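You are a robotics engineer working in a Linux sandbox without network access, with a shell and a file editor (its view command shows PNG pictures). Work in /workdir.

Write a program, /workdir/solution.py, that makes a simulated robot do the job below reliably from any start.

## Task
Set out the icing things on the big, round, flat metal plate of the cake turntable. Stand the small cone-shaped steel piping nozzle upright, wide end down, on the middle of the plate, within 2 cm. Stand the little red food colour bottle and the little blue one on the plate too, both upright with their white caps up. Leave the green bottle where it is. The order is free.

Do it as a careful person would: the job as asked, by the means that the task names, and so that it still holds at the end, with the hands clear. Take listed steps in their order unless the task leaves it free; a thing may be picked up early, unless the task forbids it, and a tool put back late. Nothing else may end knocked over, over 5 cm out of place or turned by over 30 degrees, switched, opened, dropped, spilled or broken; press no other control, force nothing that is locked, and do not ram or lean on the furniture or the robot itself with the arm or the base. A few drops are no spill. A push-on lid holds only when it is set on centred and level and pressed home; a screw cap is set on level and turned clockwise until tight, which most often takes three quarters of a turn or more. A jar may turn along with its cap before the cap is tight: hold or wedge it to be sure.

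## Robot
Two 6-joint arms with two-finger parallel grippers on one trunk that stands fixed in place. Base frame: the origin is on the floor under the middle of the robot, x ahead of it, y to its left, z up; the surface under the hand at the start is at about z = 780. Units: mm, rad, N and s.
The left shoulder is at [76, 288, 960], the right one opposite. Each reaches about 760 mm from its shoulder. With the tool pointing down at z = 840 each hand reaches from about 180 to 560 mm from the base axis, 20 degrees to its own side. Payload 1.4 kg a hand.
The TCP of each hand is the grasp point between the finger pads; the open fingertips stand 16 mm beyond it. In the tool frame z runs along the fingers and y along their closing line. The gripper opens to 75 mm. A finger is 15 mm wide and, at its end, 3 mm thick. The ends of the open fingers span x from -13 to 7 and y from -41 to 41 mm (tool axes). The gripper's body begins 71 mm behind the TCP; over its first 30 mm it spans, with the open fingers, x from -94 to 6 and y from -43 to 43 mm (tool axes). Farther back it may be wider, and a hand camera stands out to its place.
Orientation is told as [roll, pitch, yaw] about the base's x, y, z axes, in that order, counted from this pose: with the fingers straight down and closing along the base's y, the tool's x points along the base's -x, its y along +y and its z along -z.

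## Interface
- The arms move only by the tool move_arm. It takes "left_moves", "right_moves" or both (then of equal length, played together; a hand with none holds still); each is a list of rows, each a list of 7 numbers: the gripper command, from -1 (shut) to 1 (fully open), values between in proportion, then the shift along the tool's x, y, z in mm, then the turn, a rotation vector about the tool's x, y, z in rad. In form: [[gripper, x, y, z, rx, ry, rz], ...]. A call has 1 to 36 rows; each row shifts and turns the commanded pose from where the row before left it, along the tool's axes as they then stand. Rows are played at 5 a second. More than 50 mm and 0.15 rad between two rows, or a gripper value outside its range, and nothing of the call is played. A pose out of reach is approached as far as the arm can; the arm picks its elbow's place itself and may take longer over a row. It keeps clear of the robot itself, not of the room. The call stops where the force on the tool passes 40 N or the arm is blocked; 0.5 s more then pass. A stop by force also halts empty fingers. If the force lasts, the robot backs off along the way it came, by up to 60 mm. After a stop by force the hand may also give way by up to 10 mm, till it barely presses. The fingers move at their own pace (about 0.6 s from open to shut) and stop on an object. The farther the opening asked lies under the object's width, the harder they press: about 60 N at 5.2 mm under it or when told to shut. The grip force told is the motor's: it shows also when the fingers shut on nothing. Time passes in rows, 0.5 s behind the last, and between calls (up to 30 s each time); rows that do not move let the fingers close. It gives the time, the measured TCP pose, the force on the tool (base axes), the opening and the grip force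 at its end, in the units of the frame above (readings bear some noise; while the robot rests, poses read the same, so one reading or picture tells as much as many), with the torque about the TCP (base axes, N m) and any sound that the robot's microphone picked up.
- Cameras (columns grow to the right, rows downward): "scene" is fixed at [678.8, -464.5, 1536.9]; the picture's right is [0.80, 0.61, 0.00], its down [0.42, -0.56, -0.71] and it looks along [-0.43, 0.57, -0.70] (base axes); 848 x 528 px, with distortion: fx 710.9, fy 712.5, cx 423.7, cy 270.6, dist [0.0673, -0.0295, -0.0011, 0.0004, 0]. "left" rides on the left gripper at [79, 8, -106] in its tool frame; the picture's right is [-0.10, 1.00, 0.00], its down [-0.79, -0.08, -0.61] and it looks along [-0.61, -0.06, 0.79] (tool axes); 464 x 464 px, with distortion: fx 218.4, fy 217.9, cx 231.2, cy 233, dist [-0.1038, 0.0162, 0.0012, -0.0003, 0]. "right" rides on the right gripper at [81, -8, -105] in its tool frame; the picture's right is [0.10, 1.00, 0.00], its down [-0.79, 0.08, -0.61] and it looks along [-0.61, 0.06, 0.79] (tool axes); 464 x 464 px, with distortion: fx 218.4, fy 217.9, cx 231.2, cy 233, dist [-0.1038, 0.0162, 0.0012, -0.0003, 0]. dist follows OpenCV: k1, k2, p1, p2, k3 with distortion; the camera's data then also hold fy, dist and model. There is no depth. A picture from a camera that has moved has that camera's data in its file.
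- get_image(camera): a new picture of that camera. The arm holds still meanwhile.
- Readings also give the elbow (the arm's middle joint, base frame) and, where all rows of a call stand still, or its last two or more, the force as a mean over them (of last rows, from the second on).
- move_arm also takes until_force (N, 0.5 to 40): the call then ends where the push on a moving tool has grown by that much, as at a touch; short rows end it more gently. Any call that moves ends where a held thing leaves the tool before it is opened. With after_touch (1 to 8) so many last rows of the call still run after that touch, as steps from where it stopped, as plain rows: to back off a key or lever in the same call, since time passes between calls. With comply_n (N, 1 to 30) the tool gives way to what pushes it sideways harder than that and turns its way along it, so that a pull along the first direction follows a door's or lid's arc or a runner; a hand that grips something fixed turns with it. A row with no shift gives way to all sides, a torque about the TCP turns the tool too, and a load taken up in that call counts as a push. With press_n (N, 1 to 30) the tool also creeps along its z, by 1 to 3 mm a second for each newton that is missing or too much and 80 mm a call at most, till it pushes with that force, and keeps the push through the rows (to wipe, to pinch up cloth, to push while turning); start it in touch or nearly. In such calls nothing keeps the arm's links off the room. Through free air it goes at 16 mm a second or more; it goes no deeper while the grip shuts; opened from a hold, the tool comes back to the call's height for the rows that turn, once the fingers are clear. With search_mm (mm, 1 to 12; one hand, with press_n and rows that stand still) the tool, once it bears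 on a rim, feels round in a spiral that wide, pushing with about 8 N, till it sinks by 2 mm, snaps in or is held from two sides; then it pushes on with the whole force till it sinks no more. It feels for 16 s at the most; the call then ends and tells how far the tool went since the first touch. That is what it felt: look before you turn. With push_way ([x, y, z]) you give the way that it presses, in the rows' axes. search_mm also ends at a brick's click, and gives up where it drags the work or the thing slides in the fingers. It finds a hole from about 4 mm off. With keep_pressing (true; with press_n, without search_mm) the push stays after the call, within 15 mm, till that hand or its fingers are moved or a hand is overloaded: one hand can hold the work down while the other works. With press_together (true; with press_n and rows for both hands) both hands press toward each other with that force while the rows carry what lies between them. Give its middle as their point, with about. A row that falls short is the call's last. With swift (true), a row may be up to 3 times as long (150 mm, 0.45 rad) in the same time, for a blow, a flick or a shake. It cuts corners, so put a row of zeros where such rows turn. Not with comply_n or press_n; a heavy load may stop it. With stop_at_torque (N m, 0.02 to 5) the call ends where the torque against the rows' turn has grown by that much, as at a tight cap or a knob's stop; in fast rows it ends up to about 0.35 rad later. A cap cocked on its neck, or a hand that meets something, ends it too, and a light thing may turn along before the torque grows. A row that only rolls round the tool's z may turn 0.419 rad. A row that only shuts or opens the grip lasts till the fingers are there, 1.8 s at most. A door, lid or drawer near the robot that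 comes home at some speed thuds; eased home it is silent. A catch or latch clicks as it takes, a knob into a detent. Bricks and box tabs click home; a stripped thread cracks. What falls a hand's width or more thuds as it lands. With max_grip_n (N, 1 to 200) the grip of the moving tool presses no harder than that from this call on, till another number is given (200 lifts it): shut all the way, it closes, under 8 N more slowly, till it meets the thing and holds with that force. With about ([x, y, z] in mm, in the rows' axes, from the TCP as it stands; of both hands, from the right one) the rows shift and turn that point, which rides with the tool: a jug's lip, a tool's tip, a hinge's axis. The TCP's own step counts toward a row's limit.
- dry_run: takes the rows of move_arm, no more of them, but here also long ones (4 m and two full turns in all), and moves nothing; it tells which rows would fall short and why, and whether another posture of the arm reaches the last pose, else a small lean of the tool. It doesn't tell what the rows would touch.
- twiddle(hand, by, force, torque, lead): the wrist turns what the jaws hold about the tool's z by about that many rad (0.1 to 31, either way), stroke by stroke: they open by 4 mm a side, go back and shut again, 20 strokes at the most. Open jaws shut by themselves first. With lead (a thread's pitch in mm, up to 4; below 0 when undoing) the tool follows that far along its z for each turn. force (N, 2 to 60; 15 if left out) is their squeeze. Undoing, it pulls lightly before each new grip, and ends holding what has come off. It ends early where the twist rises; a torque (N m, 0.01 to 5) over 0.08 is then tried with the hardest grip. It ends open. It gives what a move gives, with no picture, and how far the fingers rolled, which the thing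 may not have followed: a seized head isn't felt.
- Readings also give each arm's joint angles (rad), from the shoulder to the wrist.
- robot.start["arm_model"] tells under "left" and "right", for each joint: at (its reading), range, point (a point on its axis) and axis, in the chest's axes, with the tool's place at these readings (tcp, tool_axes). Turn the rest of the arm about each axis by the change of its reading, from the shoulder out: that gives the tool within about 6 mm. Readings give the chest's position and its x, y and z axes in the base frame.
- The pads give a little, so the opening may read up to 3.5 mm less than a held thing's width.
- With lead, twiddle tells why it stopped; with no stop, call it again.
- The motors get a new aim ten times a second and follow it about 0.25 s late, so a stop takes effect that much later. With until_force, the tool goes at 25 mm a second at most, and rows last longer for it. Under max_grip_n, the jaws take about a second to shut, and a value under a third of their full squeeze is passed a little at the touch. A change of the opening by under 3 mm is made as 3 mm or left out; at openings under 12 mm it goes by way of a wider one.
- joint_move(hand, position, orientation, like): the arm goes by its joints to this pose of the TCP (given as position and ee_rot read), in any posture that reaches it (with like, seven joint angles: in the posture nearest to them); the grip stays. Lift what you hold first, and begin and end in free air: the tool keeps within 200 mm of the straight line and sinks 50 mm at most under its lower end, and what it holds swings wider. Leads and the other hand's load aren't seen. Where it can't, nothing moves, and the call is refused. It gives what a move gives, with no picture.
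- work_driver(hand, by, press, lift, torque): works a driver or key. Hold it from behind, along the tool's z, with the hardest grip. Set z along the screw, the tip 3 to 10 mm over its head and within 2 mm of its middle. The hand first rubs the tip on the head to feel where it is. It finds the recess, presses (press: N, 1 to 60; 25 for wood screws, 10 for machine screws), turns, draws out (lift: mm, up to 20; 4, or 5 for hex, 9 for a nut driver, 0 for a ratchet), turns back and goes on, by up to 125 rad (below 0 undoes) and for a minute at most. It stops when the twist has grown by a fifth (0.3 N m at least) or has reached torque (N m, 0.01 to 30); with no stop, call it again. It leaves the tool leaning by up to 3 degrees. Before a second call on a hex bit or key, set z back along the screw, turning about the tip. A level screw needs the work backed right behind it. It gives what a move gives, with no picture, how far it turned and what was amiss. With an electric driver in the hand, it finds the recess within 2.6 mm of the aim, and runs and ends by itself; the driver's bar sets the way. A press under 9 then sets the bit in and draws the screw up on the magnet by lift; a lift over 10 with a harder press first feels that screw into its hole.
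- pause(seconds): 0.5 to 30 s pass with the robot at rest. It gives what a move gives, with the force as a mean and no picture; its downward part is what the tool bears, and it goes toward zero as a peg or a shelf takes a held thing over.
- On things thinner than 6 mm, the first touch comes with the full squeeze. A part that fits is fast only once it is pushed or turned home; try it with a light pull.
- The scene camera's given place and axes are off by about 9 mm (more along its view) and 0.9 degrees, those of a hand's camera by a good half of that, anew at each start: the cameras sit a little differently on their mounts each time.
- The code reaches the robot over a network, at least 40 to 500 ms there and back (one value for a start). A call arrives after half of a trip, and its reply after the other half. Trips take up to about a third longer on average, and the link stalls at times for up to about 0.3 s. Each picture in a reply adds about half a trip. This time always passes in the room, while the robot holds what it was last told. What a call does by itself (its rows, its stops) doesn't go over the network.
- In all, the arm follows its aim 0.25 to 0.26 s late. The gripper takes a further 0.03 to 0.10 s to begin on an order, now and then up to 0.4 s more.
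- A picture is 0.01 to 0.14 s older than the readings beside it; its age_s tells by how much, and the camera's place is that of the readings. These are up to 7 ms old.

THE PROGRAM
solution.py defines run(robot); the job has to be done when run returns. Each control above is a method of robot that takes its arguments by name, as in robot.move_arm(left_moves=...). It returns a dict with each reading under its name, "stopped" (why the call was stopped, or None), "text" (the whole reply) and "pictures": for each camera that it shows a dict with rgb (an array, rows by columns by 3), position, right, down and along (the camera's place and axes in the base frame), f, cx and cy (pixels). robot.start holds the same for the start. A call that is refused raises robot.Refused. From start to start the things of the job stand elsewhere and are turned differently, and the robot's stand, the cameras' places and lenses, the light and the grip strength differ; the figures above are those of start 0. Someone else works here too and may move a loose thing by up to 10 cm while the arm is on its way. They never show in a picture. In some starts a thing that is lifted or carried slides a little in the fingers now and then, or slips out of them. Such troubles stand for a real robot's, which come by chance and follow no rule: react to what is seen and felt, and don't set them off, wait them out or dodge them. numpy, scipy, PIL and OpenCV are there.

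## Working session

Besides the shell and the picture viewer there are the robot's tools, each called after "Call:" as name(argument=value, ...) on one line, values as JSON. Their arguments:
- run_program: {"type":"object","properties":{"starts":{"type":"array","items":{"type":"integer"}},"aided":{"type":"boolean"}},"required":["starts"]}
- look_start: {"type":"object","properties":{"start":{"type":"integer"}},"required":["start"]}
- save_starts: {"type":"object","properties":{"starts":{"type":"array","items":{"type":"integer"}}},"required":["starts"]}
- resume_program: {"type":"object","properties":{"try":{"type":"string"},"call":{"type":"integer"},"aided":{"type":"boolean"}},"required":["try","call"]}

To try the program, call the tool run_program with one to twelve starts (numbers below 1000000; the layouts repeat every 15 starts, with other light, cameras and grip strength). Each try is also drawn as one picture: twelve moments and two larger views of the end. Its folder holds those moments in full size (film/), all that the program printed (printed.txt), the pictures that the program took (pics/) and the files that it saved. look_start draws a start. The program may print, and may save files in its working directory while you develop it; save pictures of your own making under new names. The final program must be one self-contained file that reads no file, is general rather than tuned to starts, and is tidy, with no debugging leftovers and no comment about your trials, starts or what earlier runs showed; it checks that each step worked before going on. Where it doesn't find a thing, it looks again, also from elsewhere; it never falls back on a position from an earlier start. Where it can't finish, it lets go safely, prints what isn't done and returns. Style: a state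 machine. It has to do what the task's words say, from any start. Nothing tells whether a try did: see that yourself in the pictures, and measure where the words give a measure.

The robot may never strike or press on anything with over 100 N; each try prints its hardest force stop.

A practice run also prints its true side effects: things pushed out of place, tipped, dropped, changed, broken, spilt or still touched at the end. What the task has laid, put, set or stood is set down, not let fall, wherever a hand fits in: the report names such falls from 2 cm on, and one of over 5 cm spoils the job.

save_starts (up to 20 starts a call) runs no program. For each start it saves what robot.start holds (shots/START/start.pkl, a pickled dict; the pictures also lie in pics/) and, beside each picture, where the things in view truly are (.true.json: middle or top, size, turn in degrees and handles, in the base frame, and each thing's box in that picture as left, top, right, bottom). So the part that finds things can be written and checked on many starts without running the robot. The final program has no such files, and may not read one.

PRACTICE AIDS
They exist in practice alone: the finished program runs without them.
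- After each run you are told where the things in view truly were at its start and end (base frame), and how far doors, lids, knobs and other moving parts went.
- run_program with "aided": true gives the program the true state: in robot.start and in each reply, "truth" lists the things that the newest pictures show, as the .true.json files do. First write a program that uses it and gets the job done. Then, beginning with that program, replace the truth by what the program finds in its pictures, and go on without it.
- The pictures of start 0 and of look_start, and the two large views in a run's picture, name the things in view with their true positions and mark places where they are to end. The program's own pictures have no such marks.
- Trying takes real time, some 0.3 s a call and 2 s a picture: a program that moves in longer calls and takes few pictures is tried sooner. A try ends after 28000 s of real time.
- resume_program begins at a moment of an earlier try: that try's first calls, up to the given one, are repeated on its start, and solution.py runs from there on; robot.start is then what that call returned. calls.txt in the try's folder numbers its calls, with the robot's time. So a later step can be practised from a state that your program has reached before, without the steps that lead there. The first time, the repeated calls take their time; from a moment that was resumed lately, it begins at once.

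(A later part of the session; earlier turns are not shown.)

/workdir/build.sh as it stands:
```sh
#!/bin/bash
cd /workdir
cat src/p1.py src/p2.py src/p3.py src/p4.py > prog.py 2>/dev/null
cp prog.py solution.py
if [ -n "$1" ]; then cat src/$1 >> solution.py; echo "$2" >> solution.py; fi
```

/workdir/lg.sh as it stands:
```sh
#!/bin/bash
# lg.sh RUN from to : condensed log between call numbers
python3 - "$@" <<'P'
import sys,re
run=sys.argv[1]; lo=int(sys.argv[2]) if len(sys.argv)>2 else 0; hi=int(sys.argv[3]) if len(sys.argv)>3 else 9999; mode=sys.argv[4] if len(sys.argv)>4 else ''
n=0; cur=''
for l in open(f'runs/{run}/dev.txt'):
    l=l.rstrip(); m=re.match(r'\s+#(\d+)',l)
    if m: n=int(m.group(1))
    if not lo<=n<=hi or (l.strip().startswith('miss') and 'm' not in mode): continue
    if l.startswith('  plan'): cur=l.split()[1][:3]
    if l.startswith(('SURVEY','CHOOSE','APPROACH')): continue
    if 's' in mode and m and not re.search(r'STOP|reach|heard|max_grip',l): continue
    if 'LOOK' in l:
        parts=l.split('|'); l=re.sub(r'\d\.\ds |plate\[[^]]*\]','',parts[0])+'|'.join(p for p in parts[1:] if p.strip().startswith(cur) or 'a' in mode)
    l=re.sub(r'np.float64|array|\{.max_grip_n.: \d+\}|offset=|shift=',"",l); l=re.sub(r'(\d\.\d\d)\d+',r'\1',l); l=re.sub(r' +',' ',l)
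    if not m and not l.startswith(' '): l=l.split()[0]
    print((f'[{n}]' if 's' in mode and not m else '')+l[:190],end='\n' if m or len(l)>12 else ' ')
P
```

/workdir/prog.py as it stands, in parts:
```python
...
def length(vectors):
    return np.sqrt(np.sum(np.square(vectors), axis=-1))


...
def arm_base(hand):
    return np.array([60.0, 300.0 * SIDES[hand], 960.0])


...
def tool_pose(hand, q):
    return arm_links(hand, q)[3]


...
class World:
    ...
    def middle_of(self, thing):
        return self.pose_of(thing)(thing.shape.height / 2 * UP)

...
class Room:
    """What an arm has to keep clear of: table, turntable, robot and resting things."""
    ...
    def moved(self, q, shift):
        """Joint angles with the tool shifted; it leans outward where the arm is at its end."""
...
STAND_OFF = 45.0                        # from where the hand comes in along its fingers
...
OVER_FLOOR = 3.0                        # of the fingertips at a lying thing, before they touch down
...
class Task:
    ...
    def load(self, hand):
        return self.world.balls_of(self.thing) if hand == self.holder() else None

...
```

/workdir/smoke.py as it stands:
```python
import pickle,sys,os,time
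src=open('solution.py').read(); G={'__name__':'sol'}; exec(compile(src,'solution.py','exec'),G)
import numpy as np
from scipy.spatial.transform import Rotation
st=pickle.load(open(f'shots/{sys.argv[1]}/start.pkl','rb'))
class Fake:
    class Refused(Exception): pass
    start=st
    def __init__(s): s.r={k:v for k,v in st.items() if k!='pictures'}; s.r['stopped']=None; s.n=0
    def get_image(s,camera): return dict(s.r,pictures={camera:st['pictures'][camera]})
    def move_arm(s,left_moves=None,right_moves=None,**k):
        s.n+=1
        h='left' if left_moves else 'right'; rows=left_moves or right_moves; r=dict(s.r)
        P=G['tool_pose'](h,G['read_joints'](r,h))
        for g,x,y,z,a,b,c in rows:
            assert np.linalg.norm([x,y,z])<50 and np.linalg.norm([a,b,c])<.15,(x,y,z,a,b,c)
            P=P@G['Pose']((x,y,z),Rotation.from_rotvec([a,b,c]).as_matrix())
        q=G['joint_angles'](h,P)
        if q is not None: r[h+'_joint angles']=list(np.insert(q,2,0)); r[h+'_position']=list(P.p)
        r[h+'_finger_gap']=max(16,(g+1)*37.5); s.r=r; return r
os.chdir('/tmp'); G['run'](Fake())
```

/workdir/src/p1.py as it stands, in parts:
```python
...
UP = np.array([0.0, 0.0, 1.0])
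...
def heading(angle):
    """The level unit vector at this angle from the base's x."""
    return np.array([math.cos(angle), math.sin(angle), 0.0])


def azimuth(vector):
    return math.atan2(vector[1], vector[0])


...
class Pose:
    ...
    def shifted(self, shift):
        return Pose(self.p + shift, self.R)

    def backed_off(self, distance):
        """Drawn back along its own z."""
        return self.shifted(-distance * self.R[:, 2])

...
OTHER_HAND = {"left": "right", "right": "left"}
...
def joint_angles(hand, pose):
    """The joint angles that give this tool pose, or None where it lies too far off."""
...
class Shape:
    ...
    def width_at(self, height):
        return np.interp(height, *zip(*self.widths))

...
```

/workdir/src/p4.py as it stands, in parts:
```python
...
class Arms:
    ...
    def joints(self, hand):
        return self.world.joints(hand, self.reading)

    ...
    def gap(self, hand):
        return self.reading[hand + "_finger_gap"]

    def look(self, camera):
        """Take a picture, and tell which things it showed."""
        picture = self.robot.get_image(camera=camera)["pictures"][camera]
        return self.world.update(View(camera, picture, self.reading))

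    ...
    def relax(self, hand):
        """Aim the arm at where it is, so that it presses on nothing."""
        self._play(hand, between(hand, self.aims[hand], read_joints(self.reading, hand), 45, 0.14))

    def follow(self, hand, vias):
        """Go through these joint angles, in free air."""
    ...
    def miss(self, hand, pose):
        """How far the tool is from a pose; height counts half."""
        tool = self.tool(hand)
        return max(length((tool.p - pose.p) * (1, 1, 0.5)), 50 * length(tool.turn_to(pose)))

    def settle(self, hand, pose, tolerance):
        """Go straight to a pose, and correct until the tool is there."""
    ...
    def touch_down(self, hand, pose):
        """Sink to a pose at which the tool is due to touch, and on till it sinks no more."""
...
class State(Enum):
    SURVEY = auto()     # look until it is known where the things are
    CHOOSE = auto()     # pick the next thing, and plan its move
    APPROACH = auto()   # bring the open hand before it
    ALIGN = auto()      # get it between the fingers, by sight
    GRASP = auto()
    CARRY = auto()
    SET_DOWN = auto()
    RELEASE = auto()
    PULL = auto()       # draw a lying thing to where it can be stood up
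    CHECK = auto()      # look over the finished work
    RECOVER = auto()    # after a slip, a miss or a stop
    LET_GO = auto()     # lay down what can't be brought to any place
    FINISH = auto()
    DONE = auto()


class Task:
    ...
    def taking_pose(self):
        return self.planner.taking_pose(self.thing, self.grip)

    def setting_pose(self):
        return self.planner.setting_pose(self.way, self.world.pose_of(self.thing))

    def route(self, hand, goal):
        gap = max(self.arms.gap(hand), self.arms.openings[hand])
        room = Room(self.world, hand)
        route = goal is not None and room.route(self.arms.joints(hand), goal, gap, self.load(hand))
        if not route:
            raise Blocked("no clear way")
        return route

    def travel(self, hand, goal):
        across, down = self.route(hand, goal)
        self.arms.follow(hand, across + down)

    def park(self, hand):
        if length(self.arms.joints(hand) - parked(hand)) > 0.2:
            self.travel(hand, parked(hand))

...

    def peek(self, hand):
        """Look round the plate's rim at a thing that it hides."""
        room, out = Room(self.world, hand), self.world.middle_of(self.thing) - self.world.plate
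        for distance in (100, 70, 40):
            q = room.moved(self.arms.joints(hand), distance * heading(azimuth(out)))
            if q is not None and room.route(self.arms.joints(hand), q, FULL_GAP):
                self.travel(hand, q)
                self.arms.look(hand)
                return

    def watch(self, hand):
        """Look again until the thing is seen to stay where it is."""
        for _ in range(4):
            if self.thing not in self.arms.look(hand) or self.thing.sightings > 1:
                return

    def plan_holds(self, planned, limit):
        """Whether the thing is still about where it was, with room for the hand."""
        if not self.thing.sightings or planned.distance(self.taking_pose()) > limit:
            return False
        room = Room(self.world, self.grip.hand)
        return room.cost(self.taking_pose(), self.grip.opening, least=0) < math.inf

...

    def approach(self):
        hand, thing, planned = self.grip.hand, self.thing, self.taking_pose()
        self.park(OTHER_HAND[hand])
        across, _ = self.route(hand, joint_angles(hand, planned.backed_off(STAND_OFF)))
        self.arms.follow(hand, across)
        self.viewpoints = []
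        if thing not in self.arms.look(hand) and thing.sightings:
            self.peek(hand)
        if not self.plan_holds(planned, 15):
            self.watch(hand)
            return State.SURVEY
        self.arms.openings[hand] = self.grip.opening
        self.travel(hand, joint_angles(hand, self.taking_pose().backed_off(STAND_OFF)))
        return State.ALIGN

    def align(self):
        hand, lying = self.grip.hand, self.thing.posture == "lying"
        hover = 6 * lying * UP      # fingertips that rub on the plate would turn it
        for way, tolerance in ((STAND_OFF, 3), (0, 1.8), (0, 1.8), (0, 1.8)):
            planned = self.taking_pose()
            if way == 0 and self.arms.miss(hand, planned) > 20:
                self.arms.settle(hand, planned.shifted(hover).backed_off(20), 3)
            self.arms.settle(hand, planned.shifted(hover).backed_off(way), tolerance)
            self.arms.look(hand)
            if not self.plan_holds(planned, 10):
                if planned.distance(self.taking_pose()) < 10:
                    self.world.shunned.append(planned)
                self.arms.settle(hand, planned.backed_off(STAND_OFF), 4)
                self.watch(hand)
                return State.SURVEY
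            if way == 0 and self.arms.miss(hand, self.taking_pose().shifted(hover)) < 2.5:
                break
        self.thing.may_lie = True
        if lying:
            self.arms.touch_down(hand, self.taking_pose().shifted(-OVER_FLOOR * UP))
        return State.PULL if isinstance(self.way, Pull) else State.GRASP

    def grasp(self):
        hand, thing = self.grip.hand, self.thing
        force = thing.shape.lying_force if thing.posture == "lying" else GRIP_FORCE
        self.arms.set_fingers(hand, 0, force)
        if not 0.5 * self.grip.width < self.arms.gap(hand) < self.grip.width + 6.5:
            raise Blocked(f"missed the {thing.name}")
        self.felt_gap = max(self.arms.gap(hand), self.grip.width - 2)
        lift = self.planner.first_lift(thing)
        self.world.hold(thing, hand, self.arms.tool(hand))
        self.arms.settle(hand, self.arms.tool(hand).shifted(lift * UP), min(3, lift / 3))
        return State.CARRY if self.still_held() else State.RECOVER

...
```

Call:
run_program(starts=[31,32,33,49,35,36,37,38], aided=true)

```text
start 31: the program ran to its end; ended at 174 s after 92 calls; force stops 0; side effects: none; picture: runs/018_start31/film.png
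truly, at the start (base frame, mm): piping nozzle middle [410.0, 34.0, 801.0], turned -93.0 degrees; cake turntable plate top top [520.0, -4.0, 874.0], turned 90.0 degrees; food colour bottle middle [428.0, -283.0, 817.0], turned -106.0 degrees; food colour bottle middle [640.0, -187.0, 817.0], turned -83.0 degrees; cake turntable plate middle [520.0, -4.0, 868.0], turned to -0.0 degrees (shut 0.0, open 360.0); dumpling wrapper press middle [545.0, 450.0, 808.0], turned -90.0 degrees; cake turntable middle [520.0, -4.0, 820.0], turned -90.0 degrees; dumpling wrapper press lever middle [691.0, 450.0, 948.0], turned to 100.0 degrees (shut 0.0, open 100.0)
truly, at the end (base frame, mm): piping nozzle middle [524.0, -3.0, 895.0], turned -96.0 degrees; cake turntable plate top top [520.0, -4.0, 874.0], turned 88.0 degrees; food colour bottle middle [487.0, -61.0, 911.0], turned -70.0 degrees; food colour bottle middle [466.0, 33.0, 911.0], turned -83.0 degrees; oil dish middle [420.0, -510.0, 798.0], turned 90.0 degrees; dumpling wrapper press middle [545.0, 450.0, 808.0], turned -90.0 degrees; small baking tin middle [640.0, -510.0, 787.0], turned 90.0 degrees
truly, parts that move: cake turntable plate turns from 0 (shut) to 360 (open) degrees: -0 at the start, -1.7 to 3.5 on the way, -1.7 at the end; dumpling wrapper press lever turns from 0 (shut) to 100 (open) degrees: 100 at the start, 100 to 100 on the way, 100 at the end
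GRASP: missed the piping nozzle
states 39 pics 29 real 891 []

start 32: the program ran to its end; ended at 142 s after 72 calls; force stops 0; side effects: none; picture: runs/018_start32/film.png
truly, at the start (base frame, mm): piping nozzle middle [292.0, 110.0, 801.0], turned -44.0 degrees; cake turntable plate top top [470.0, 53.0, 874.0], turned 90.0 degrees; food colour bottle middle [356.0, -90.0, 817.0], turned 143.0 degrees; food colour bottle middle [420.0, -188.0, 817.0], turned -165.0 degrees; cake turntable plate middle [470.0, 53.0, 868.0], turned to -0.0 degrees (shut 0.0, open 360.0); cake turntable middle [470.0, 53.0, 820.0], turned -90.0 degrees; oil dish middle [370.0, -460.0, 798.0], turned 90.0 degrees
truly, at the end (base frame, mm): piping nozzle middle [474.0, 50.0, 895.0], turned -33.0 degrees; cake turntable plate top top [470.0, 53.0, 874.0], turned 89.0 degrees; food colour bottle middle [416.0, 29.0, 911.0], turned 131.0 degrees; food colour bottle middle [533.0, 16.0, 911.0], turned -153.0 degrees; oil dish middle [370.0, -460.0, 798.0], turned 90.0 degrees; dumpling wrapper press middle [495.0, 500.0, 808.0], turned -90.0 degrees; small baking tin middle [590.0, -460.0, 787.0], turned 90.0 degrees; cake turntable plate middle [470.0, 53.0, 868.0], turned to -1.3 degrees (shut 0.0, open 360.0); cake turntable middle [470.0, 53.0, 820.0], turned -90.0 degrees
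truly, parts that move: cake turntable plate turns from 0 (shut) to 360 (open) degrees: -0 at the start, -1.3 to 0.5 on the way, -1.3 at the end; dumpling wrapper press lever turns from 0 (shut) to 100 (open) degrees: 100 at the start, 100 to 100 on the way, 100 at the end
states 31 pics 22 real 544 []

start 33: the program ran to its end; ended at 138 s after 80 calls; force stops 0; side effects: none; picture: runs/018_start33/film.png
truly, at the start (base frame, mm): piping nozzle middle [452.0, -61.0, 801.0], turned -49.0 degrees; cake turntable plate top top [597.0, 100.0, 874.0], turned 90.0 degrees; food colour bottle middle [343.0, -1.0, 817.0], turned 108.0 degrees; food colour bottle middle [546.0, -125.0, 817.0], turned -7.0 degrees; cake turntable plate middle [597.0, 100.0, 868.0], turned to -0.0 degrees (shut 0.0, open 360.0); dumpling wrapper press middle [545.0, 500.0, 808.0], turned -90.0 degrees; cake turntable middle [597.0, 100.0, 820.0], turned -90.0 degrees; dumpling wrapper press lever middle [691.0, 500.0, 948.0], turned to 100.0 degrees (shut 0.0, open 100.0); oil dish middle [420.0, -460.0, 798.0], turned 90.0 degrees
truly, at the end (base frame, mm): piping nozzle middle [601.0, 98.0, 895.0], turned -76.0 degrees; cake turntable plate top top [597.0, 100.0, 874.0], turned 94.0 degrees; food colour bottle middle [534.0, 95.0, 911.0], turned 132.0 degrees; food colour bottle middle [602.0, 37.0, 911.0], turned 24.0 degrees; oil dish middle [420.0, -460.0, 798.0], turned 90.0 degrees; dumpling wrapper press middle [545.0, 500.0, 808.0], turned -90.0 degrees; small baking tin middle [640.0, -460.0, 787.0], turned 90.0 degrees
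truly, parts that move: cake turntable plate turns from 0 (shut) to 360 (open) degrees: -0 at the start, -0 to 4.4 on the way, 4.3 at the end; dumpling wrapper press lever turns from 0 (shut) to 100 (open) degrees: 100 at the start, 100 to 100 on the way, 100 at the end
states 36 pics 25 real 774 []

start 49: the program ran to its end; ended at 121 s after 68 calls; force stops 0; side effects: none; picture: runs/018_start49/film.png
truly, at the start (base frame, mm): piping nozzle middle [333.0, 144.0, 801.0], turned -73.0 degrees; cake turntable plate top top [470.0, 232.0, 874.0], turned 90.0 degrees; food colour bottle middle [342.0, 216.0, 817.0], turned 110.0 degrees; food colour bottle middle [554.0, -6.0, 817.0], turned -51.0 degrees; oil dish middle [370.0, -410.0, 798.0], turned 90.0 degrees; small baking tin middle [590.0, -410.0, 787.0], turned 90.0 degrees; cake turntable plate middle [470.0, 232.0, 868.0], turned to -0.0 degrees (shut 0.0, open 360.0); cake turntable middle [470.0, 232.0, 820.0], turned -90.0 degrees; pastry brush middle [750.0, -250.0, 785.0], turned 90.0 degrees; food colour bottle middle [650.0, -8.0, 817.0], turned 90.0 degrees; dumpling wrapper press middle [495.0, 550.0, 808.0], turned -90.0 degrees
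truly, at the end (base frame, mm): piping nozzle middle [472.0, 235.0, 895.0], turned -39.0 degrees; cake turntable plate top top [470.0, 232.0, 874.0], turned 88.0 degrees; food colour bottle middle [436.0, 179.0, 911.0], turned 120.0 degrees; food colour bottle middle [545.0, 230.0, 911.0], turned -32.0 degrees; oil dish middle [370.0, -410.0, 798.0], turned 90.0 degrees; cake turntable plate middle [470.0, 232.0, 868.0], turned to -1.5 degrees (shut 0.0, open 360.0); cake turntable middle [470.0, 232.0, 820.0], turned -90.0 degrees; dumpling wrapper press middle [495.0, 550.0, 808.0], turned -90.0 degrees; dumpling wrapper press lever middle [641.0, 550.0, 948.0], turned to 100.0 degrees (shut 0.0, open 100.0); small baking tin middle [590.0, -410.0, 787.0], turned 90.0 degrees
truly, parts that move: cake turntable plate turns from 0 (shut) to 360 (open) degrees: -0 at the start, -1.5 to -0 on the way, -1.5 at the end; dumpling wrapper press lever turns from 0 (shut) to 100 (open) degrees: 100 at the start, 100 to 100 on the way, 100 at the end
states 31 pics 20 real 494 []

start 35: the program ran to its end; ended at 156 s after 80 calls; force stops 0; side effects: none; picture: runs/018_start35/film.png
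truly, at the start (base frame, mm): piping nozzle middle [367.0, -29.0, 801.0], turned 81.0 degrees; cake turntable plate top top [520.0, 154.0, 874.0], turned 90.0 degrees; food colour bottle middle [317.0, -34.0, 817.0], turned -138.0 degrees; food colour bottle middle [516.0, -110.0, 817.0], turned -92.0 degrees; oil dish middle [420.0, -460.0, 798.0], turned 90.0 degrees; table drawer seven middle [503.0, -367.0, 671.0], slid to 0.0 (shut 0.0, open 270.0); small baking tin middle [640.0, -460.0, 787.0], turned 90.0 degrees; cake turntable plate middle [520.0, 154.0, 868.0], turned to -0.0 degrees (shut 0.0, open 360.0); cake turntable middle [520.0, 154.0, 820.0], turned -90.0 degrees; food colour bottle middle [700.0, -86.0, 817.0], turned 90.0 degrees; table drawer eight middle [503.0, 40.0, 671.0], slid to 0.0 (shut 0.0, open 270.0); pastry brush middle [800.0, -300.0, 785.0], turned 90.0 degrees
truly, at the end (base frame, mm): piping nozzle middle [521.0, 161.0, 895.0], turned 59.0 degrees; cake turntable plate top top [520.0, 154.0, 874.0], turned 98.0 degrees; food colour bottle middle [467.0, 115.0, 911.0], turned -96.0 degrees; food colour bottle middle [585.0, 121.0, 911.0], turned -73.0 degrees; oil dish middle [420.0, -460.0, 798.0], turned 90.0 degrees; dumpling wrapper press middle [545.0, 500.0, 808.0], turned -90.0 degrees; cake turntable plate middle [520.0, 154.0, 868.0], turned to 8.2 degrees (shut 0.0, open 360.0); cake turntable middle [520.0, 154.0, 820.0], turned -90.0 degrees; small baking tin middle [640.0, -460.0, 787.0], turned 90.0 degrees; dumpling wrapper press lever middle [691.0, 500.0, 948.0], turned to 100.0 degrees (shut 0.0, open 100.0)
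truly, parts that move: table drawer seven slides from 0 (shut) to 270 (open) mm: 0 at the start, 0 to 0 on the way, 0 at the end; cake turntable plate turns from 0 (shut) to 360 (open) degrees: -0 at the start, -0.3 to 8.2 on the way, 8.2 at the end; table drawer eight slides from 0 (shut) to 270 (open) mm: 0 at the start, 0 to 0 on the way, 0 at the end; dumpling wrapper press lever turns from 0 (shut) to 100 (open) degrees: 100 at the start, 100 to 100 on the way, 100 at the end
states 35 pics 23 real 600 []

start 36: the program ran to its end; ended at 178 s after 102 calls; force stops 0; side effects: none; picture: runs/018_start36/film.png
truly, at the start (base frame, mm): piping nozzle middle [353.0, 221.0, 801.0], turned 12.0 degrees; cake turntable plate top top [480.0, 150.0, 874.0], turned 90.0 degrees; food colour bottle middle [365.0, 39.0, 817.0], turned -63.0 degrees; food colour bottle middle [656.0, 80.0, 817.0], turned -2.0 degrees; oil dish middle [420.0, -410.0, 798.0], turned 90.0 degrees; cake turntable plate middle [480.0, 150.0, 868.0], turned to -0.0 degrees (shut 0.0, open 360.0); small baking tin middle [640.0, -410.0, 787.0], turned 90.0 degrees; cake turntable middle [480.0, 150.0, 820.0], turned -90.0 degrees; food colour bottle middle [660.0, -90.0, 817.0], turned 90.0 degrees; pastry brush middle [800.0, -250.0, 785.0], turned 90.0 degrees
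truly, at the end (base frame, mm): piping nozzle middle [485.0, 150.0, 895.0], turned 34.0 degrees; cake turntable plate top top [480.0, 150.0, 874.0], turned 89.0 degrees; food colour bottle middle [424.0, 121.0, 911.0], turned -53.0 degrees; food colour bottle middle [517.0, 91.0, 911.0], turned -10.0 degrees; oil dish middle [420.0, -410.0, 798.0], turned 90.0 degrees; cake turntable plate middle [480.0, 150.0, 868.0], turned to -0.7 degrees (shut 0.0, open 360.0); cake turntable middle [480.0, 150.0, 820.0], turned -90.0 degrees; dumpling wrapper press middle [545.0, 550.0, 808.0], turned -90.0 degrees; small baking tin middle [640.0, -410.0, 787.0], turned 90.0 degrees; dumpling wrapper press lever middle [691.0, 550.0, 948.0], turned to 100.0 degrees (shut 0.0, open 100.0)
truly, parts that move: cake turntable plate turns from 0 (shut) to 360 (open) degrees: -0 at the start, -1.9 to -0 on the way, -0.7 at the end; table drawer eight slides from 0 (shut) to 270 (open) mm: 0 at the start, 0 to 0 on the way, 0 at the end; table drawer seven slides from 0 (shut) to 270 (open) mm: 0 at the start, 0 to 0 on the way, 0 at the end; dumpling wrapper press lever turns from 0 (shut) to 100 (open) degrees: 100 at the start, 100 to 100 on the way, 100 at the end; table drawer nine slides from 0 (shut) to 270 (open) mm: 0 at the start, 0 to 0 on the way, 0 at the end; butane stove cartridge lever slides from 0 (shut) to 52 (open) mm: 0 at the start, 0 to 0 on the way, 0 at the end
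GRASP: missed the blue bottle
states 44 pics 33 real 639 []

start 37: the program ran to its end; ended at 133 s after 83 calls; force stops 0; side effects: none; picture: runs/018_start37/film.png
truly, at the start (base frame, mm): piping nozzle middle [375.0, 120.0, 801.0], turned 51.0 degrees; cake turntable plate top top [623.0, 100.0, 874.0], turned 90.0 degrees; food colour bottle middle [553.0, -43.0, 817.0], turned -110.0 degrees; food colour bottle middle [666.0, -76.0, 817.0], turned 76.0 degrees; oil dish middle [470.0, -460.0, 798.0], turned 90.0 degrees; small baking tin middle [690.0, -460.0, 787.0], turned 90.0 degrees; dumpling wrapper press middle [595.0, 500.0, 808.0], turned -90.0 degrees; table drawer eight middle [553.0, 40.0, 671.0], slid to 0.0 (shut 0.0, open 270.0); food colour bottle middle [803.0, -140.0, 817.0], turned 90.0 degrees
truly, at the end (base frame, mm): piping nozzle middle [623.0, 100.0, 895.0], turned 57.0 degrees; cake turntable plate top top [623.0, 100.0, 874.0], turned 95.0 degrees; food colour bottle middle [571.0, 66.0, 911.0], turned -128.0 degrees; food colour bottle middle [631.0, 36.0, 911.0], turned 71.0 degrees; oil dish middle [470.0, -460.0, 798.0], turned 90.0 degrees; dumpling wrapper press middle [595.0, 500.0, 808.0], turned -90.0 degrees; table drawer seven middle [553.0, -367.0, 671.0], slid to 0.0 (shut 0.0, open 270.0)
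truly, parts that move: table drawer eight slides from 0 (shut) to 270 (open) mm: 0 at the start, 0 to 0 on the way, 0 at the end; cake turntable plate turns from 0 (shut) to 360 (open) degrees: -0 at the start, -0.5 to 5.2 on the way, 5.2 at the end; table drawer seven slides from 0 (shut) to 270 (open) mm: 0 at the start, 0 to 0 on the way, 0 at the end; table drawer nine slides from 0 (shut) to 270 (open) mm: 0 at the start, 0 to 0 on the way, 0 at the end; dumpling wrapper press lever turns from 0 (shut) to 100 (open) degrees: 100 at the start, 100 to 100 on the way, 100 at the end
states 32 pics 23 real 726 []

start 38: the program ran to its end; ended at 133 s after 71 calls; force stops 0; side effects: none; picture: runs/018_start38/film.png
truly, at the start (base frame, mm): piping nozzle middle [499.0, -31.0, 801.0], turned 7.0 degrees; cake turntable plate top top [643.0, 100.0, 874.0], turned 90.0 degrees; food colour bottle middle [439.0, -146.0, 817.0], turned 174.0 degrees; food colour bottle middle [632.0, -161.0, 817.0], turned -107.0 degrees; cake turntable plate middle [643.0, 100.0, 868.0], turned to -0.0 degrees (shut 0.0, open 360.0); dumpling wrapper press middle [595.0, 500.0, 808.0], turned -90.0 degrees
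truly, at the end (base frame, mm): piping nozzle middle [647.0, 100.0, 895.0], turned -12.0 degrees; cake turntable plate top top [643.0, 100.0, 874.0], turned 89.0 degrees; food colour bottle middle [581.0, 98.0, 911.0], turned -148.0 degrees; food colour bottle middle [612.0, 44.0, 911.0], turned -83.0 degrees; oil dish middle [470.0, -460.0, 798.0], turned 90.0 degrees; dumpling wrapper press middle [595.0, 500.0, 808.0], turned -90.0 degrees; table drawer seven middle [553.0, -367.0, 671.0], slid to 0.0 (shut 0.0, open 270.0)
truly, parts that move: cake turntable plate turns from 0 (shut) to 360 (open) degrees: -0 at the start, -3.3 to -0 on the way, -0.7 at the end; table drawer seven slides from 0 (shut) to 270 (open) mm: 0 at the start, 0 to 0 on the way, 0 at the end; table drawer eight slides from 0 (shut) to 270 (open) mm: 0 at the start, 0 to 0 on the way, 0 at the end; dumpling wrapper press lever turns from 0 (shut) to 100 (open) degrees: 100 at the start, 100 to 100 on the way, 100 at the end; table drawer nine slides from 0 (shut) to 270 (open) mm: 0 at the start, 0 to 0 on the way, 0 at the end
states 30 pics 19 real 724 []
```

```bash
cd /workdir && ./lg.sh 018_start31 0 36 | grep -v "rows1 "; echo; n=$(grep -B8 "missed the blue" runs/018_start36/dev.txt | grep -o "#[0-9]*" | tail -1 | tr -d '#'); ./lg.sh 018_start36 $((n-17)) $((n+20)) | grep -v "rows1 "
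```

```text
 #0 LOOK scene [0.86, 0.67, 0.53, 0.68] err[18.7 19.2] red+1 st [ 449.2 -264.4 0. ] err[21.2 18.6 0. ] tilt0 | blu+1 st [ 661.5 -167.2 0. ] err[21.5 19.8 0. ] tilt0 | gre+1 st [ 722.4 -223.6
 #0 LOOK left [0.96, 0.86, 0.48, 0.55] err[19.7 9.1] gre+2 st [ 724.5 -232.7 0. ] err? | pip+1 st [428. 40.7 0. ] err[18. 6.7 0.2] tilt0
 #0 LOOK right [0.96, 0.87, 0.53, 0.81] err[12.5 4.5] blu+2 st [ 654.1 -184.3 0. ] err[14.1 2.7 0. ] tilt0 | pip+2 st [422.2 39.8 0. ] err[12.2 5.8 0.2] tilt0
 #1 t4 r rows12 g1.00 pos[ 278.7 -391.7 1011. ] F[ 4.3 -1.8 3.4] gap75.1 gf0.1
 #2 t10 l rows26 g1.00 pos[ 339.3 -174.8 888.3] F[-2.6 5.4 -0.1] gap75.1 gf0.0
 #3 LOOK left [0.81, 0.94, 0.75, 0.79, 0.81] err[14.3 3.2] red+2 st [ 442.3 -281.8 0. ] err[14.3 1.2 0. ] tilt0 | blu+3 st [ 655.6 -185.5 0. ] err[15.6 1.5 0. ] tilt0 | gre+3 st [ 716. -242.
 plan piping nozzle standing right h16 op50 pitch -0.60 spin 156 -> Place(([0., 0., 0.]), yaw=(4.81))
 #4 t22 l rows35 g1.00 pos[ 271. 391.1 1012.2] F[3.3 0.2 2.8] gap75.1 gf0.0
 #5 t28 r rows28 g1.00 pos[365.9 64.4 939.6] F[-0.8 -2.4 0.2] gap75.1 gf0.1
 #6 LOOK right [0.96, 0.91, 0.73] err[13. 2.1] pip-2 st [422.3 36.9 0. ]
 #7 t30 r rows5 g1.00 pos[269.6 94.4 939.4] F[-0.5 -7.1 -0.5] gap75.1 gf0.0
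 #8 LOOK right [0.92, 0.91, 0.81, 0.51] err[10.1 0.4] pip+3 st [419.7 35.9 0. ] err[9.7 1.9 0.2] tilt0
 #9 t33 r rows10 g0.33 pos[380.8 61.3 846. ] F[-1.2 -2. 2.2] gap49.9 gf0.1
ALIGN  #10 LOOK right [0.94] err[9.6 0.2] pip-3 st [419.2 35.8 0. ]
 #11 t34 r rows4 g0.33 pos[391.4 51. 821.7] F[-1.4 0.1 2.1] gap49.9 gf0.1
 #12 t36 r rows3 g0.33 pos[403.2 49.1 807.6] F[-1.2 -4.9 2.4] gap49.9 gf0.0
 #13 LOOK right [0.97] err[9.6 0.1] pip-3 st [419.1 35.7 0. ]
GRASP  #14 t40 r rows2 g-1.00 pos[403.5 49.9 804.9] F[-0.7 -2.4 0.8] gap0.0 gf10.9
 PRINT GRASP: missed the piping nozzle
RECOVER  #15 t41 r rows2 g0.33 pos[403.9 50. 805. ] F[-0.9 -0.1 0.4] gap50.2 gf0.1
 #16 t43 r rows6 g0.33 pos[380. 57.6 839.6] F[-1.5 -4.6 -0.9] gap50.2 gf0.1
 #17 LOOK right [0.95] err[ 9.4 -0.1] pip-0 st [418.9 35.5 0. ]
 #18 LOOK scene [0.9, 0.65, 0.56, 0.69] err[ 9.4 -0.1] pip-0 st [419. 35.5 0. ]
 #19 t51 r rows31 g0.33 pos[338.2 -27.8 933.4] F[2.8 3.2 0.4] gap50.2 gf0.0
 #20 LOOK right [0.85, 0.69] err[ 9. -0.6] pip+1 st [424.9 -66.9 0. ] err[ 7.9 -0.9 0.2] tilt0
 #21 t54 r rows6 g0.33 pos[329.7 -98.9 932.8] F[4.3 4.5 1.1] gap50.2 gf0.0
 #22 LOOK right [0.85, 0.71, 0.7, 0.84, 0.64] err[ 8.7 -1.4] pip+2 st [424. -66.7 0. ] err[ 7. -0.7 0.2] tilt0
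 plan piping nozzle standing left h16 op50 pitch -0.60 spin 210 -> Place(([0., 0., 0.]), yaw=(3.56))
 #23 t61 r rows16 g0.33 pos[ 281.4 -394.5 1009.2] F[ 1.4 1. -2.9] gap50.2 gf0.1
 #24 t68 l rows30 g1.00 pos[388.9 -75.9 911.6] F[-2.5 8.1 -0.1] gap75.1 gf0.0
 #25 LOOK left [0.95, 0.98, 0.76, 0.8] err[ 8.5 -1.1] pip-2 st [423.8 -66.4 0. ]
 #26 t71 l rows12 g1.00 pos[ 302.6 -127.4 913.3] F[-0.1 -2.1 1. ] gap75.1 gf0.0
 #27 LOOK left [0.91, 0.68, 0.55, 0.59] err[ 8.4 -1.3] pip+3 st [423.6 -66.4 0. ] err[ 6.6 -0.4 0.2] tilt0
 #28 t75 l rows11 g0.33 pos[399.3 -68.8 840.6] F[-5.1 10.8 1.3] gap49.9 gf0.1
ALIGN  #29 LOOK left [0.98] err[ 8.4 -1.3] pip-3 st [423.6 -66.5 0. ]
 #30 t76 l rows3 g0.33 pos[411.2 -62. 817.6] F[ 1.6 -6.3 1.4] gap49.9 gf0.1
 #31 t78 l rows3 g0.33 pos[421.2 -56.6 804.2] F[ 0.1 -0.5 1.6] gap49.9 gf0.0
 #32 LOOK left [0.98] err[ 8.4 -1.3] pip-3 st [423.6 -66.5 0. ]
GRASP  #33 t81 l rows2 g-1.00 pos[421.4 -55. 799.7] F[-1.1 0.9 0.3] gap20.3 gf16.0
 #34 t82 l rows2 g-1.00 pos[420.3 -53.5 810.8] F[ 0.2 0.3 -2.5] gap20.3 gf16.4 T[415. -62. 812.] 2
CARRY  #35 t87 l rows21 g-1.00 pos[526.2 4.8 925. ] F[ 8.5 -9.5 0.5] gap20.3 gf16.2 T[521. -5. 930.] 0
 #36 t88 l rows2 g-1.00 pos[526.2 3.7 912.7] F[-3.6 4.1 1.1] gap20.3 gf16.5 T[521. -6. 919.] 0
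SET_DOWN 

 #55 t103 r rows4 g-1.00 pos[421.7 115.5 910.1] F[-4.4 -3.5 2.1] gap25.0 gf16.2 T[422. 120. 911.] 1
 #56 t105 r rows3 g-1.00 pos[421.1 118. 909.8] F[-2.9 -2.8 2.5] gap25.0 gf16.4 T[423. 121. 911.] 2
RELEASE  #58 t107 r rows2 g0.49 pos[422.4 117.4 910.9] F[-0.3 0.7 1.5] gap55.9 gf0.1
 #59 t109 r rows6 g0.49 pos[402.1 92.6 940.1] F[6.4 7. 0.2] gap55.9 gf0.1
 #60 LOOK right [0.75, 0.77, 0.79] err[-4. 9.1] red+2 st [421.1 130.3 0. ] err[-2.9 8.3 0. ] tilt0 | pip+6 st [482.8 159. 0. ] err[-2.2 10. 0.2] tilt0
 plan blue bottle standing right h61 op44 pitch 1.10 spin 60 -> Place(([ 34. , -58.9, 0. ]), yaw=(0.83))
 #61 t114 r rows16 g0.49 pos[640.4 36.9 917.7] F[-15.4 -6.8 -1. ] gap55.9 gf0.1
 #62 LOOK right [0.66, 0.88, 0.75] err[-3.6 9.9] blu+8 st [654.5 92.6 0. ] err[-1.5 12.6 0. ] tilt0 
 #63 t117 r rows7 g0.17 pos[638.6 42.7 859.2] F[ 2.5 -0.3 2.2] gap44.0 gf0.0
ALIGN  #64 LOOK right [0.78, 0.83] err[-3.8 9.4] blu+9 st [654.4 91.7 0. ] err[-1.6 11.7 0. ] tilt0
 #65 t119 r rows4 g0.17 pos[645.7 66.2 845.8] F[ 3.4 0.9 -0.9] gap44.0 gf0.1
 #66 t121 r rows3 g0.17 pos[653.7 79.1 834.1] F[3.9 0.9 1.1] gap44.0 gf0.0
 #68 t123 r rows2 g0.17 pos[655.9 83. 849.3] F[ 5.3 3.6 -0.8] gap44.0 gf0.2
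 #69 t124 r rows2 g0.17 pos[655.5 80.9 840.1] F[0.4 0.1 2.4] gap44.0 gf0.0
 #70 LOOK right [0.85, 0.76] err[-3.6 9.8] blu+10 st [654.6 92.4 0. ] err[-1.4 12.4 0. ] tilt0
GRASP  #71 t127 r rows2 g-1.00 pos[651.6 79.3 822.1] F[-3.7 -2.5 0.4] gap24.8 gf16.2
 PRINT GRASP: missed the blue bottle
RECOVER  #72 t129 r rows2 g0.17 pos[651.7 78.4 822.1] F[0.6 0.4 0.4] gap43.9 gf0.1
 #73 t131 r rows6 g0.17 pos[634.6 41.8 840.2] F[ 9.4 4.8 -2. ] gap43.9 gf0.0
 #74 LOOK right [0.85] err[-3.7 9.7] blu-0 None
 #75 LOOK scene [0.98, 0.81, 0.72, 0.56] err[-3.7 9.6] blu+1 st [651.2 94.4 0. ] err[-1.8 12.4 0. ] tilt0 
 #76 t136 r rows16 g0.17 pos[473.6 5. 950.4] F[7.8 6.1 0.9] gap43.9 gf0.1
 #77 LOOK right [0.84, 0.91, 0.81, 0.91, 0.86] err[-3.6 9.7] blu+2 st [651.4 94.2 0. ] err[-1.6 12.2 0. ] tilt0 
 plan blue bottle standing right h61 op44 pitch 1.20 spin 66 -> Place(([ 34. , -58.9, 0. ]), yaw=(1.04))
 #78 t141 r rows12 g0.17 pos[636.1 38.9 937.8] F[-6.9 -1.7 0.7] gap43.9 gf0.0
 #79 LOOK right [0.79, 0.83, 0.67] err[-3.6 9.9] blu+3 st [651.4 94.4 0. ] err[-1.6 12.4 0. ] tilt0 
 #80 t143 r rows8 g0.17 pos[638. 41. 850.3] F[-2. -0.2 3.1] gap43.9 gf0.1
ALIGN  #81 LOOK right [0.86, 0.84] err[-3.6 9.9] blu+4 st [651.4 94.4 0. ] err[-1.6 12.4 0. ] tilt0
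 #82 t145 r rows4 g0.17 pos[648.4 61.4 842.9] F[-14.1 -7.7 2.1] gap43.9 gf0.2
 #83 t147 r rows3 g0.17 pos[655.9 76.8 834.2] F[-16.6 -7.3 2.8] gap43.9 gf0.1
 #86 LOOK right [0.69, 0.86] err[-3.5 10. ] blu+5 st [651.3 94.7 0. ] err[-1.7 12.7 0. ] tilt0
GRASP  #87 t152 r rows2 g-1.00 pos[653.4 81.7 841.8] F[5.4 2.3 0.3] gap14.3 gf17.8
 #88 t153 r rows2 g-1.00 pos[652.4 81. 851.1] F[-5.2 -2.1 -1.8] gap14.3 gf17.2 T[651. 81. 827.] 1
CARRY  #89 t158 r rows18 g-1.00 pos[514.3 89.8 970.3] F[6.4 4.1 0.1] gap14.3 gf17.5 T[514. 93. 946.] 1
 #90 t159 r rows2 g-1.00 pos[513.8 89.8 954.8] F[0.3 0.2 2.2] gap14.3 gf17.9 T[512. 94. 931.] 0
SET_DOWN  #91 LOOK right [0.82, 0.78, 0.81, 0.78] err[-3.6 9.9] blu+6 he [ 55.2 31.4 -110.4] err[-1.2 9.7 0.7] tilt0 
```

```bash
cd /workdir && ./lg.sh 018_start36 65 71 m; cat > t_sink.py <<'E'
import pickle,sys,glob
from prog import *
np.set_printoptions(suppress=True,precision=0,linewidth=200)
for run in sorted(glob.glob(sys.argv[1])):
    D=pickle.load(open(f'{run}/log.pkl','rb')); L=D['log']; A=D['aims']
    for k,(i,hand,a0,q0,aims,q1,s) in enumerate(A):
        if L[i][1].get('max_grip_n') and L[i][1][hand+'_moves'][0][0]==-1:
            P=tool_pose(hand,q0); d=tool_pose(hand,q1).p-P.p; pa=A[k-1]
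            print(run[-7:],i,hand[0],f'r{length((P.p-arm_base(hand))[:2]):.0f}','moved',d,'aim-pos',tool_pose(hand,a0).p-P.p,'lag',(a0-q0)*1000,'dq',(q1-q0)*1000,'prev rows',len(pa[4]),'daim',(pa[4][-1]-pa[2])[1:4]*1000)
E
python3 t_sink.py 'runs/018_*'
```

```text
 #65 t119 r rows4 g0.17 pos[645.7 66.2 845.8] F[ 3.4 0.9 -0.9] gap44.0 gf0.1
 miss [-0.3 0.5 -2.6] lag [ 9. 5. 14. -13. 7. 5.]
 #66 t121 r rows3 g0.17 pos[653.7 79.1 834.1] F[3.9 0.9 1.1] gap44.0 gf0.0
 miss [-0.9 -1.5 -6.4] lag [ 11. -4. 23. -20. 10. 5.]
 #67 t122 r rows1 g0.17 pos[652.6 80.2 828.3] F[-1. -1.2 -1. ] gap44.0 gf0.1
 miss [ -2.1 -0.4 -11.1] lag [ 8. -32. 14. -15. 4. 1.]
 #68 t123 r rows2 g0.17 pos[655.9 83. 849.3] F[ 5.3 3.6 -0.8] gap44.0 gf0.2
 miss [ 1. 2.5 10. ] lag [ 6. -24. 4. 3. -3. -3.]
 #69 t124 r rows2 g0.17 pos[655.5 80.9 840.1] F[0.4 0.1 2.4] gap44.0 gf0.0
 miss [0.6 0.1 0.9] lag [ 6. 19. 7. -3. 4. 3.]
 #70 LOOK right [0.85, 0.76] err[-3.6 9.8] blu+10 st [654.6 92.4 0. ] err[-1.4 12.4 0. ] tilt0
GRASP  #71 t127 r rows2 g-1.00 pos[651.6 79.3 822.1] F[-3.7 -2.5 0.4] gap24.8 gf16.2
 PRINT GRASP: missed the blue bottle
RECOVER start31 14 r r490 moved [-0.  0. -3.] aim-pos [ 1. -0. -4.] lag [-4.  9. -1. -9. -4. -9.] dq [  0.   5.   4. -10.  -3.  -9.] prev rows 3 daim [ 35. -14. -59.]
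start31 33 l r508 moved [ 0.  2. -5.] aim-pos [-1.  3. -8.] lag [ -1.  13.  10. -10.   4.  -3.] dq [ -2.   5.   9. -11.   0.  -3.] prev rows 3 daim [ 15.  28. -64.]
start31 58 r r366 moved [-0. -0.  0.] aim-pos [ 1. -1. -0.] lag [-4.  5. -7.  7. -2. -5.] dq [ 0.  0. -2.  5.  0.  0.] prev rows 1 daim [-1.  2. 14.]
start31 77 r r588 moved [ 0.  0. -1.] aim-pos [ 1.  1. -4.] lag [  3.  17. -19.  11.   5.   3.] dq [ 1.  3. -5.  5.  3.  0.] prev rows 3 daim [ 78. -83.  13.]
start32 14 l r296 moved [-0. -1.  0.] aim-pos [-3. -1. -3.] lag [14.  8.  2. -3. 13. 13.] dq [ 3.  0.  0. -2.  4.  7.] prev rows 1 daim [  1.  15. -11.]
start32 34 r r358 moved [3. 2. 1.] aim-pos [2. 3. 1.] lag [  6.   4. -10.   1.   6.   9.] dq [  0.   4. -11.   4.   0.   0.] prev rows 3 daim [ 85. -20. -65.]
start32 57 l r604 moved [ 1.  1. -0.] aim-pos [ 1.  3. -6.] lag [-6.  9.  3.  1. -5.  0.] dq [-4.  3. -7.  7. -4.  1.] prev rows 1 daim [-0. -1.  6.]
start33 24 l r580 moved [1. 1. 2.] aim-pos [ 6.  0. 12.] lag [ -5. -13. -14.   8.   7.  -5.] dq [ 0.  0. -7.  9.  5. -4.] prev rows 1 daim [ -1. -16.   1.]
start33 44 l r408 moved [ 1. -2.  1.] aim-pos [ 2. -4. -1.] lag [  1.  11.  -7. -15.  -4.  -1.] dq [  2.   0.   0. -11.  -1.  -2.] prev rows 3 daim [ 69. -20. -50.]
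start33 64 r r512 moved [ 3. -0.  1.] aim-pos [ 4. -1. -1.] lag [ -7.  12. -11.  -4.  -6.   4.] dq [-4.  4. -5. -7. -4.  4.] prev rows 3 daim [ 77. -74.  -0.]
start35 17 r r506 moved [1. 1. 0.] aim-pos [ 2.  1. -2.] lag [  1.  12.  -6. -13.   5.   4.] dq [ 0.  3. -2. -7.  2.  0.] prev rows 3 daim [ 75. -68. -10.]
start35 39 l r413 moved [-0.  2. -1.] aim-pos [2. 1. 3.] lag [ -4. -12.   7.  -6.   4.   2.] dq [-2. -3.  9. -6.  0.  2.] prev rows 1 daim [-24.  23.  -2.]
start35 64 l r609 moved [-2.  1.  0.] aim-pos [1. 0. 6.] lag [ -2. -14.   4.   1.  -3.  -4.] dq [ 0. -7. 10.  2. -6. -3.] prev rows 1 daim [-34.  28. -17.]
start36 24 l r300 moved [1. 1. 0.] aim-pos [4. 0. 3.] lag [ 3. -9. -9. 10.  6. -8.] dq [ 1. -2. -2.  4.  9. -7.] prev rows 1 daim [ -5. -16.   8.]
start36 49 r r454 moved [-1.  0.  0.] aim-pos [-3.  3.  4.] lag [ 10. -13.   3.   4.   5.   3.] dq [ 2. -2.  2.  0.  1.  0.] prev rows 1 daim [ -2.  19. -15.]
start36 71 r r707 moved [ -4.  -1. -18.] aim-pos [ -5.   2. -16.] lag [ 6. 19.  7. -3.  4.  3.] dq [ 2. 24.  1.  7.  4.  1.] prev rows 2 daim [ 50.  16. -14.]
start36 87 r r706 moved [-2.  1.  0.] aim-pos [-3.  6. 12.] lag [  9. -32.  31. -22.  -5.   4.] dq [  2. -12.  26. -17.  -5.   2.] prev rows 1 daim [ -8.  26. -20.]
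start37 11 l r361 moved [ 2. -1.  0.] aim-pos [ 3. -4. -0.] lag [  7.  13. -13.  -7.   8.  10.] dq [ 2.  4. -5. -4.  5. 10.] prev rows 3 daim [ 97. -34. -69.]
start37 31 r r552 moved [2. 2. 1.] aim-pos [ 1.  4. -3.] lag [  7.  14.  -9. -11.   6.   7.] dq [  3.   3.  -5. -11.   3.   7.] prev rows 3 daim [ 66. -54. -26.]
start37 65 r r641 moved [2. 0. 3.] aim-pos [ 3.  1. 14.] lag [  3. -27.   7.  -6.   9.   2.] dq [ 2. -4. -2. -4. 11.  4.] prev rows 1 daim [ -7. -24.  13.]
start38 9 l r548 moved [ 3. -2.  2.] aim-pos [ 3. -1. -3.] lag [ -3.  13.  -8. -11.  -4.  -1.] dq [-2.  2. -6. -9.  0.  0.] prev rows 3 daim [ 62. -56. -21.]
start38 31 l r581 moved [-3.  3. -1.] aim-pos [-2. -1.  6.] lag [  3. -19.  11.   0.  -5.  -1.] dq [-1. -6. 12.  4. -7. -2.] prev rows 1 daim [-31.  20.  14.]
start38 56 r r585 moved [ 1. -0.  0.] aim-pos [ 0. -2. -5.] lag [-3. 12. -7.  2.  0. -4.] dq [-2.  0.  0. -3. -4. -1.] prev rows 3 daim [ 78. -85.  14.]
start49 11 l r314 moved [-1.  3. -2.] aim-pos [-0.  3. -4.] lag [ -3.  10.   7. -10.   6.  -3.] dq [-3.  0.  9. -6.  2. -4.] prev rows 3 daim [ 53.  28. -84.]
start49 31 l r289 moved [ 0.  0. -0.] aim-pos [-2.  4.  1.] lag [ 0.  3.  7.  6. 14. -1.] dq [ 2.  5.  0. -1.  7. -3.] prev rows 3 daim [  40.   31. -128.]
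start49 51 l r581 moved [ 0. -0.  1.] aim-pos [ 2.  2. -2.] lag [ -5.   9. -12.   8.  -3.  -2.] dq [ 0. -1.  0.  0.  0.  0.] prev rows 3 daim [ 70. -65.  -2.]
```

```bash
cd /workdir && python3 - <<'E'
def rep(a,b):
    global s
    assert s.count(a)==1,(s.count(a),a)
    s=s.replace(a,b)
s=open('src/p4.py').read()
rep("""    APPROACH = auto()   # bring the open hand before it
""","""    APPROACH = auto()   # bring the hand over it
    DESCEND = auto()    # bring the open hand before it
""")
i=s.index("    def peek(self, hand):"); j=s.index("    def watch(self, hand):")
s=s[:i]+'''    def peek(self, hand):
        """Look at the thing; where the plate hides it, move out to look round the rim.
        Tells whether the hand has moved for that."""
        if self.thing in self.arms.look(hand) or not self.thing.sightings:
            return False
        room, out = Room(self.world, hand), self.world.middle_of(self.thing) - self.world.plate
        for distance in (100, 70, 40):
            q = room.moved(self.arms.joints(hand), distance * heading(azimuth(out)))
            if q is not None and room.route(self.arms.joints(hand), q, self.arms.gap(hand)):
                self.travel(hand, q)
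                self.arms.look(hand)
                return True
        return False

'''+s[j:]
rep('''        """Look again until the thing is seen to stay where it is."""
        for _ in range(4):
            if self.thing not in self.arms.look(hand) or self.thing.sightings > 1:
                return
''','''        """Look again until the thing is seen to stay where it is, and start afresh."""
        for _ in range(4):
            if self.thing not in self.arms.look(hand) or self.thing.sightings > 1:
                break
        return State.SURVEY
''')
i=s.index("    def approach(self):"); j=s.index("    def grasp(self):")
s=s[:i]+'''    def approach(self):
        hand, planned = self.grip.hand, self.taking_pose()
        self.park(OTHER_HAND[hand])
        across, _ = self.route(hand, self.before_thing())
        self.arms.follow(hand, across)
        self.viewpoints = []
        self.peek(hand)
        return State.DESCEND if self.plan_holds(planned, 15) else self.watch(hand)

    def descend(self):
        hand, planned = self.grip.hand, self.taking_pose()
        self.arms.openings[hand] = self.grip.opening
        self.travel(hand, self.before_thing())
        self.arms.settle(hand, planned.backed_off(STAND_OFF), 3)
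        moved_out = self.peek(hand)
        if not self.plan_holds(planned, 10):
            return self.watch(hand)
        if moved_out:
            self.travel(hand, self.before_thing())
        return State.ALIGN

    def align(self):
        hand, lying = self.grip.hand, self.thing.posture == "lying"
        hover = 6 * lying * UP      # fingertips that rub on the plate would turn it
        self.arms.settle(hand, self.taking_pose().shifted(hover).backed_off(20), 3)
        self.thing.may_lie = True
        for _ in range(4):
            planned = self.taking_pose()
            self.arms.settle(hand, planned.shifted(hover), 1.8)
            self.arms.relax(hand)
            self.arms.look(hand)
            if not self.plan_holds(planned, 10):
                if planned.distance(self.taking_pose()) < 10:
                    self.world.shunned.append(planned)
                self.arms.settle(hand, planned.backed_off(STAND_OFF), 4)
                return self.watch(hand)
            if self.arms.miss(hand, self.taking_pose().shifted(hover)) < 3:
                break
        if lying:
            self.arms.touch_down(hand, self.taking_pose().shifted(-OVER_FLOOR * UP))
        return State.PULL if isinstance(self.way, Pull) else State.GRASP

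'''+s[j:]
rep("""    def setting_pose(self):
""","""    def before_thing(self):
        return joint_angles(self.grip.hand, self.taking_pose().backed_off(STAND_OFF))

    def setting_pose(self):
""")
rep("""        self.watch(hand)
        return State.SURVEY

    def check""","""        return self.watch(hand)

    def check""")
rep("self.arms.gap(hand) < self.grip.width + 6.5","self.arms.gap(hand) < thing.shape.width_at(0) + 5")
open('src/p4.py','w').write(s)
E
sed -i "s/if l.startswith(('SURVEY','CHOOSE','APPROACH')): continue/if l.startswith(('SURVEY','CHOOSE','APPROACH','DESCEND')): continue/" lg.sh
./build.sh devlog.py && timeout 100 python3 smoke.py 1 | tail -3
```

```text
not done: the red bottle hasn't been stood in its place
not done: the blue bottle hasn't been stood in its place
states 252 pics 243 real 86 []
```

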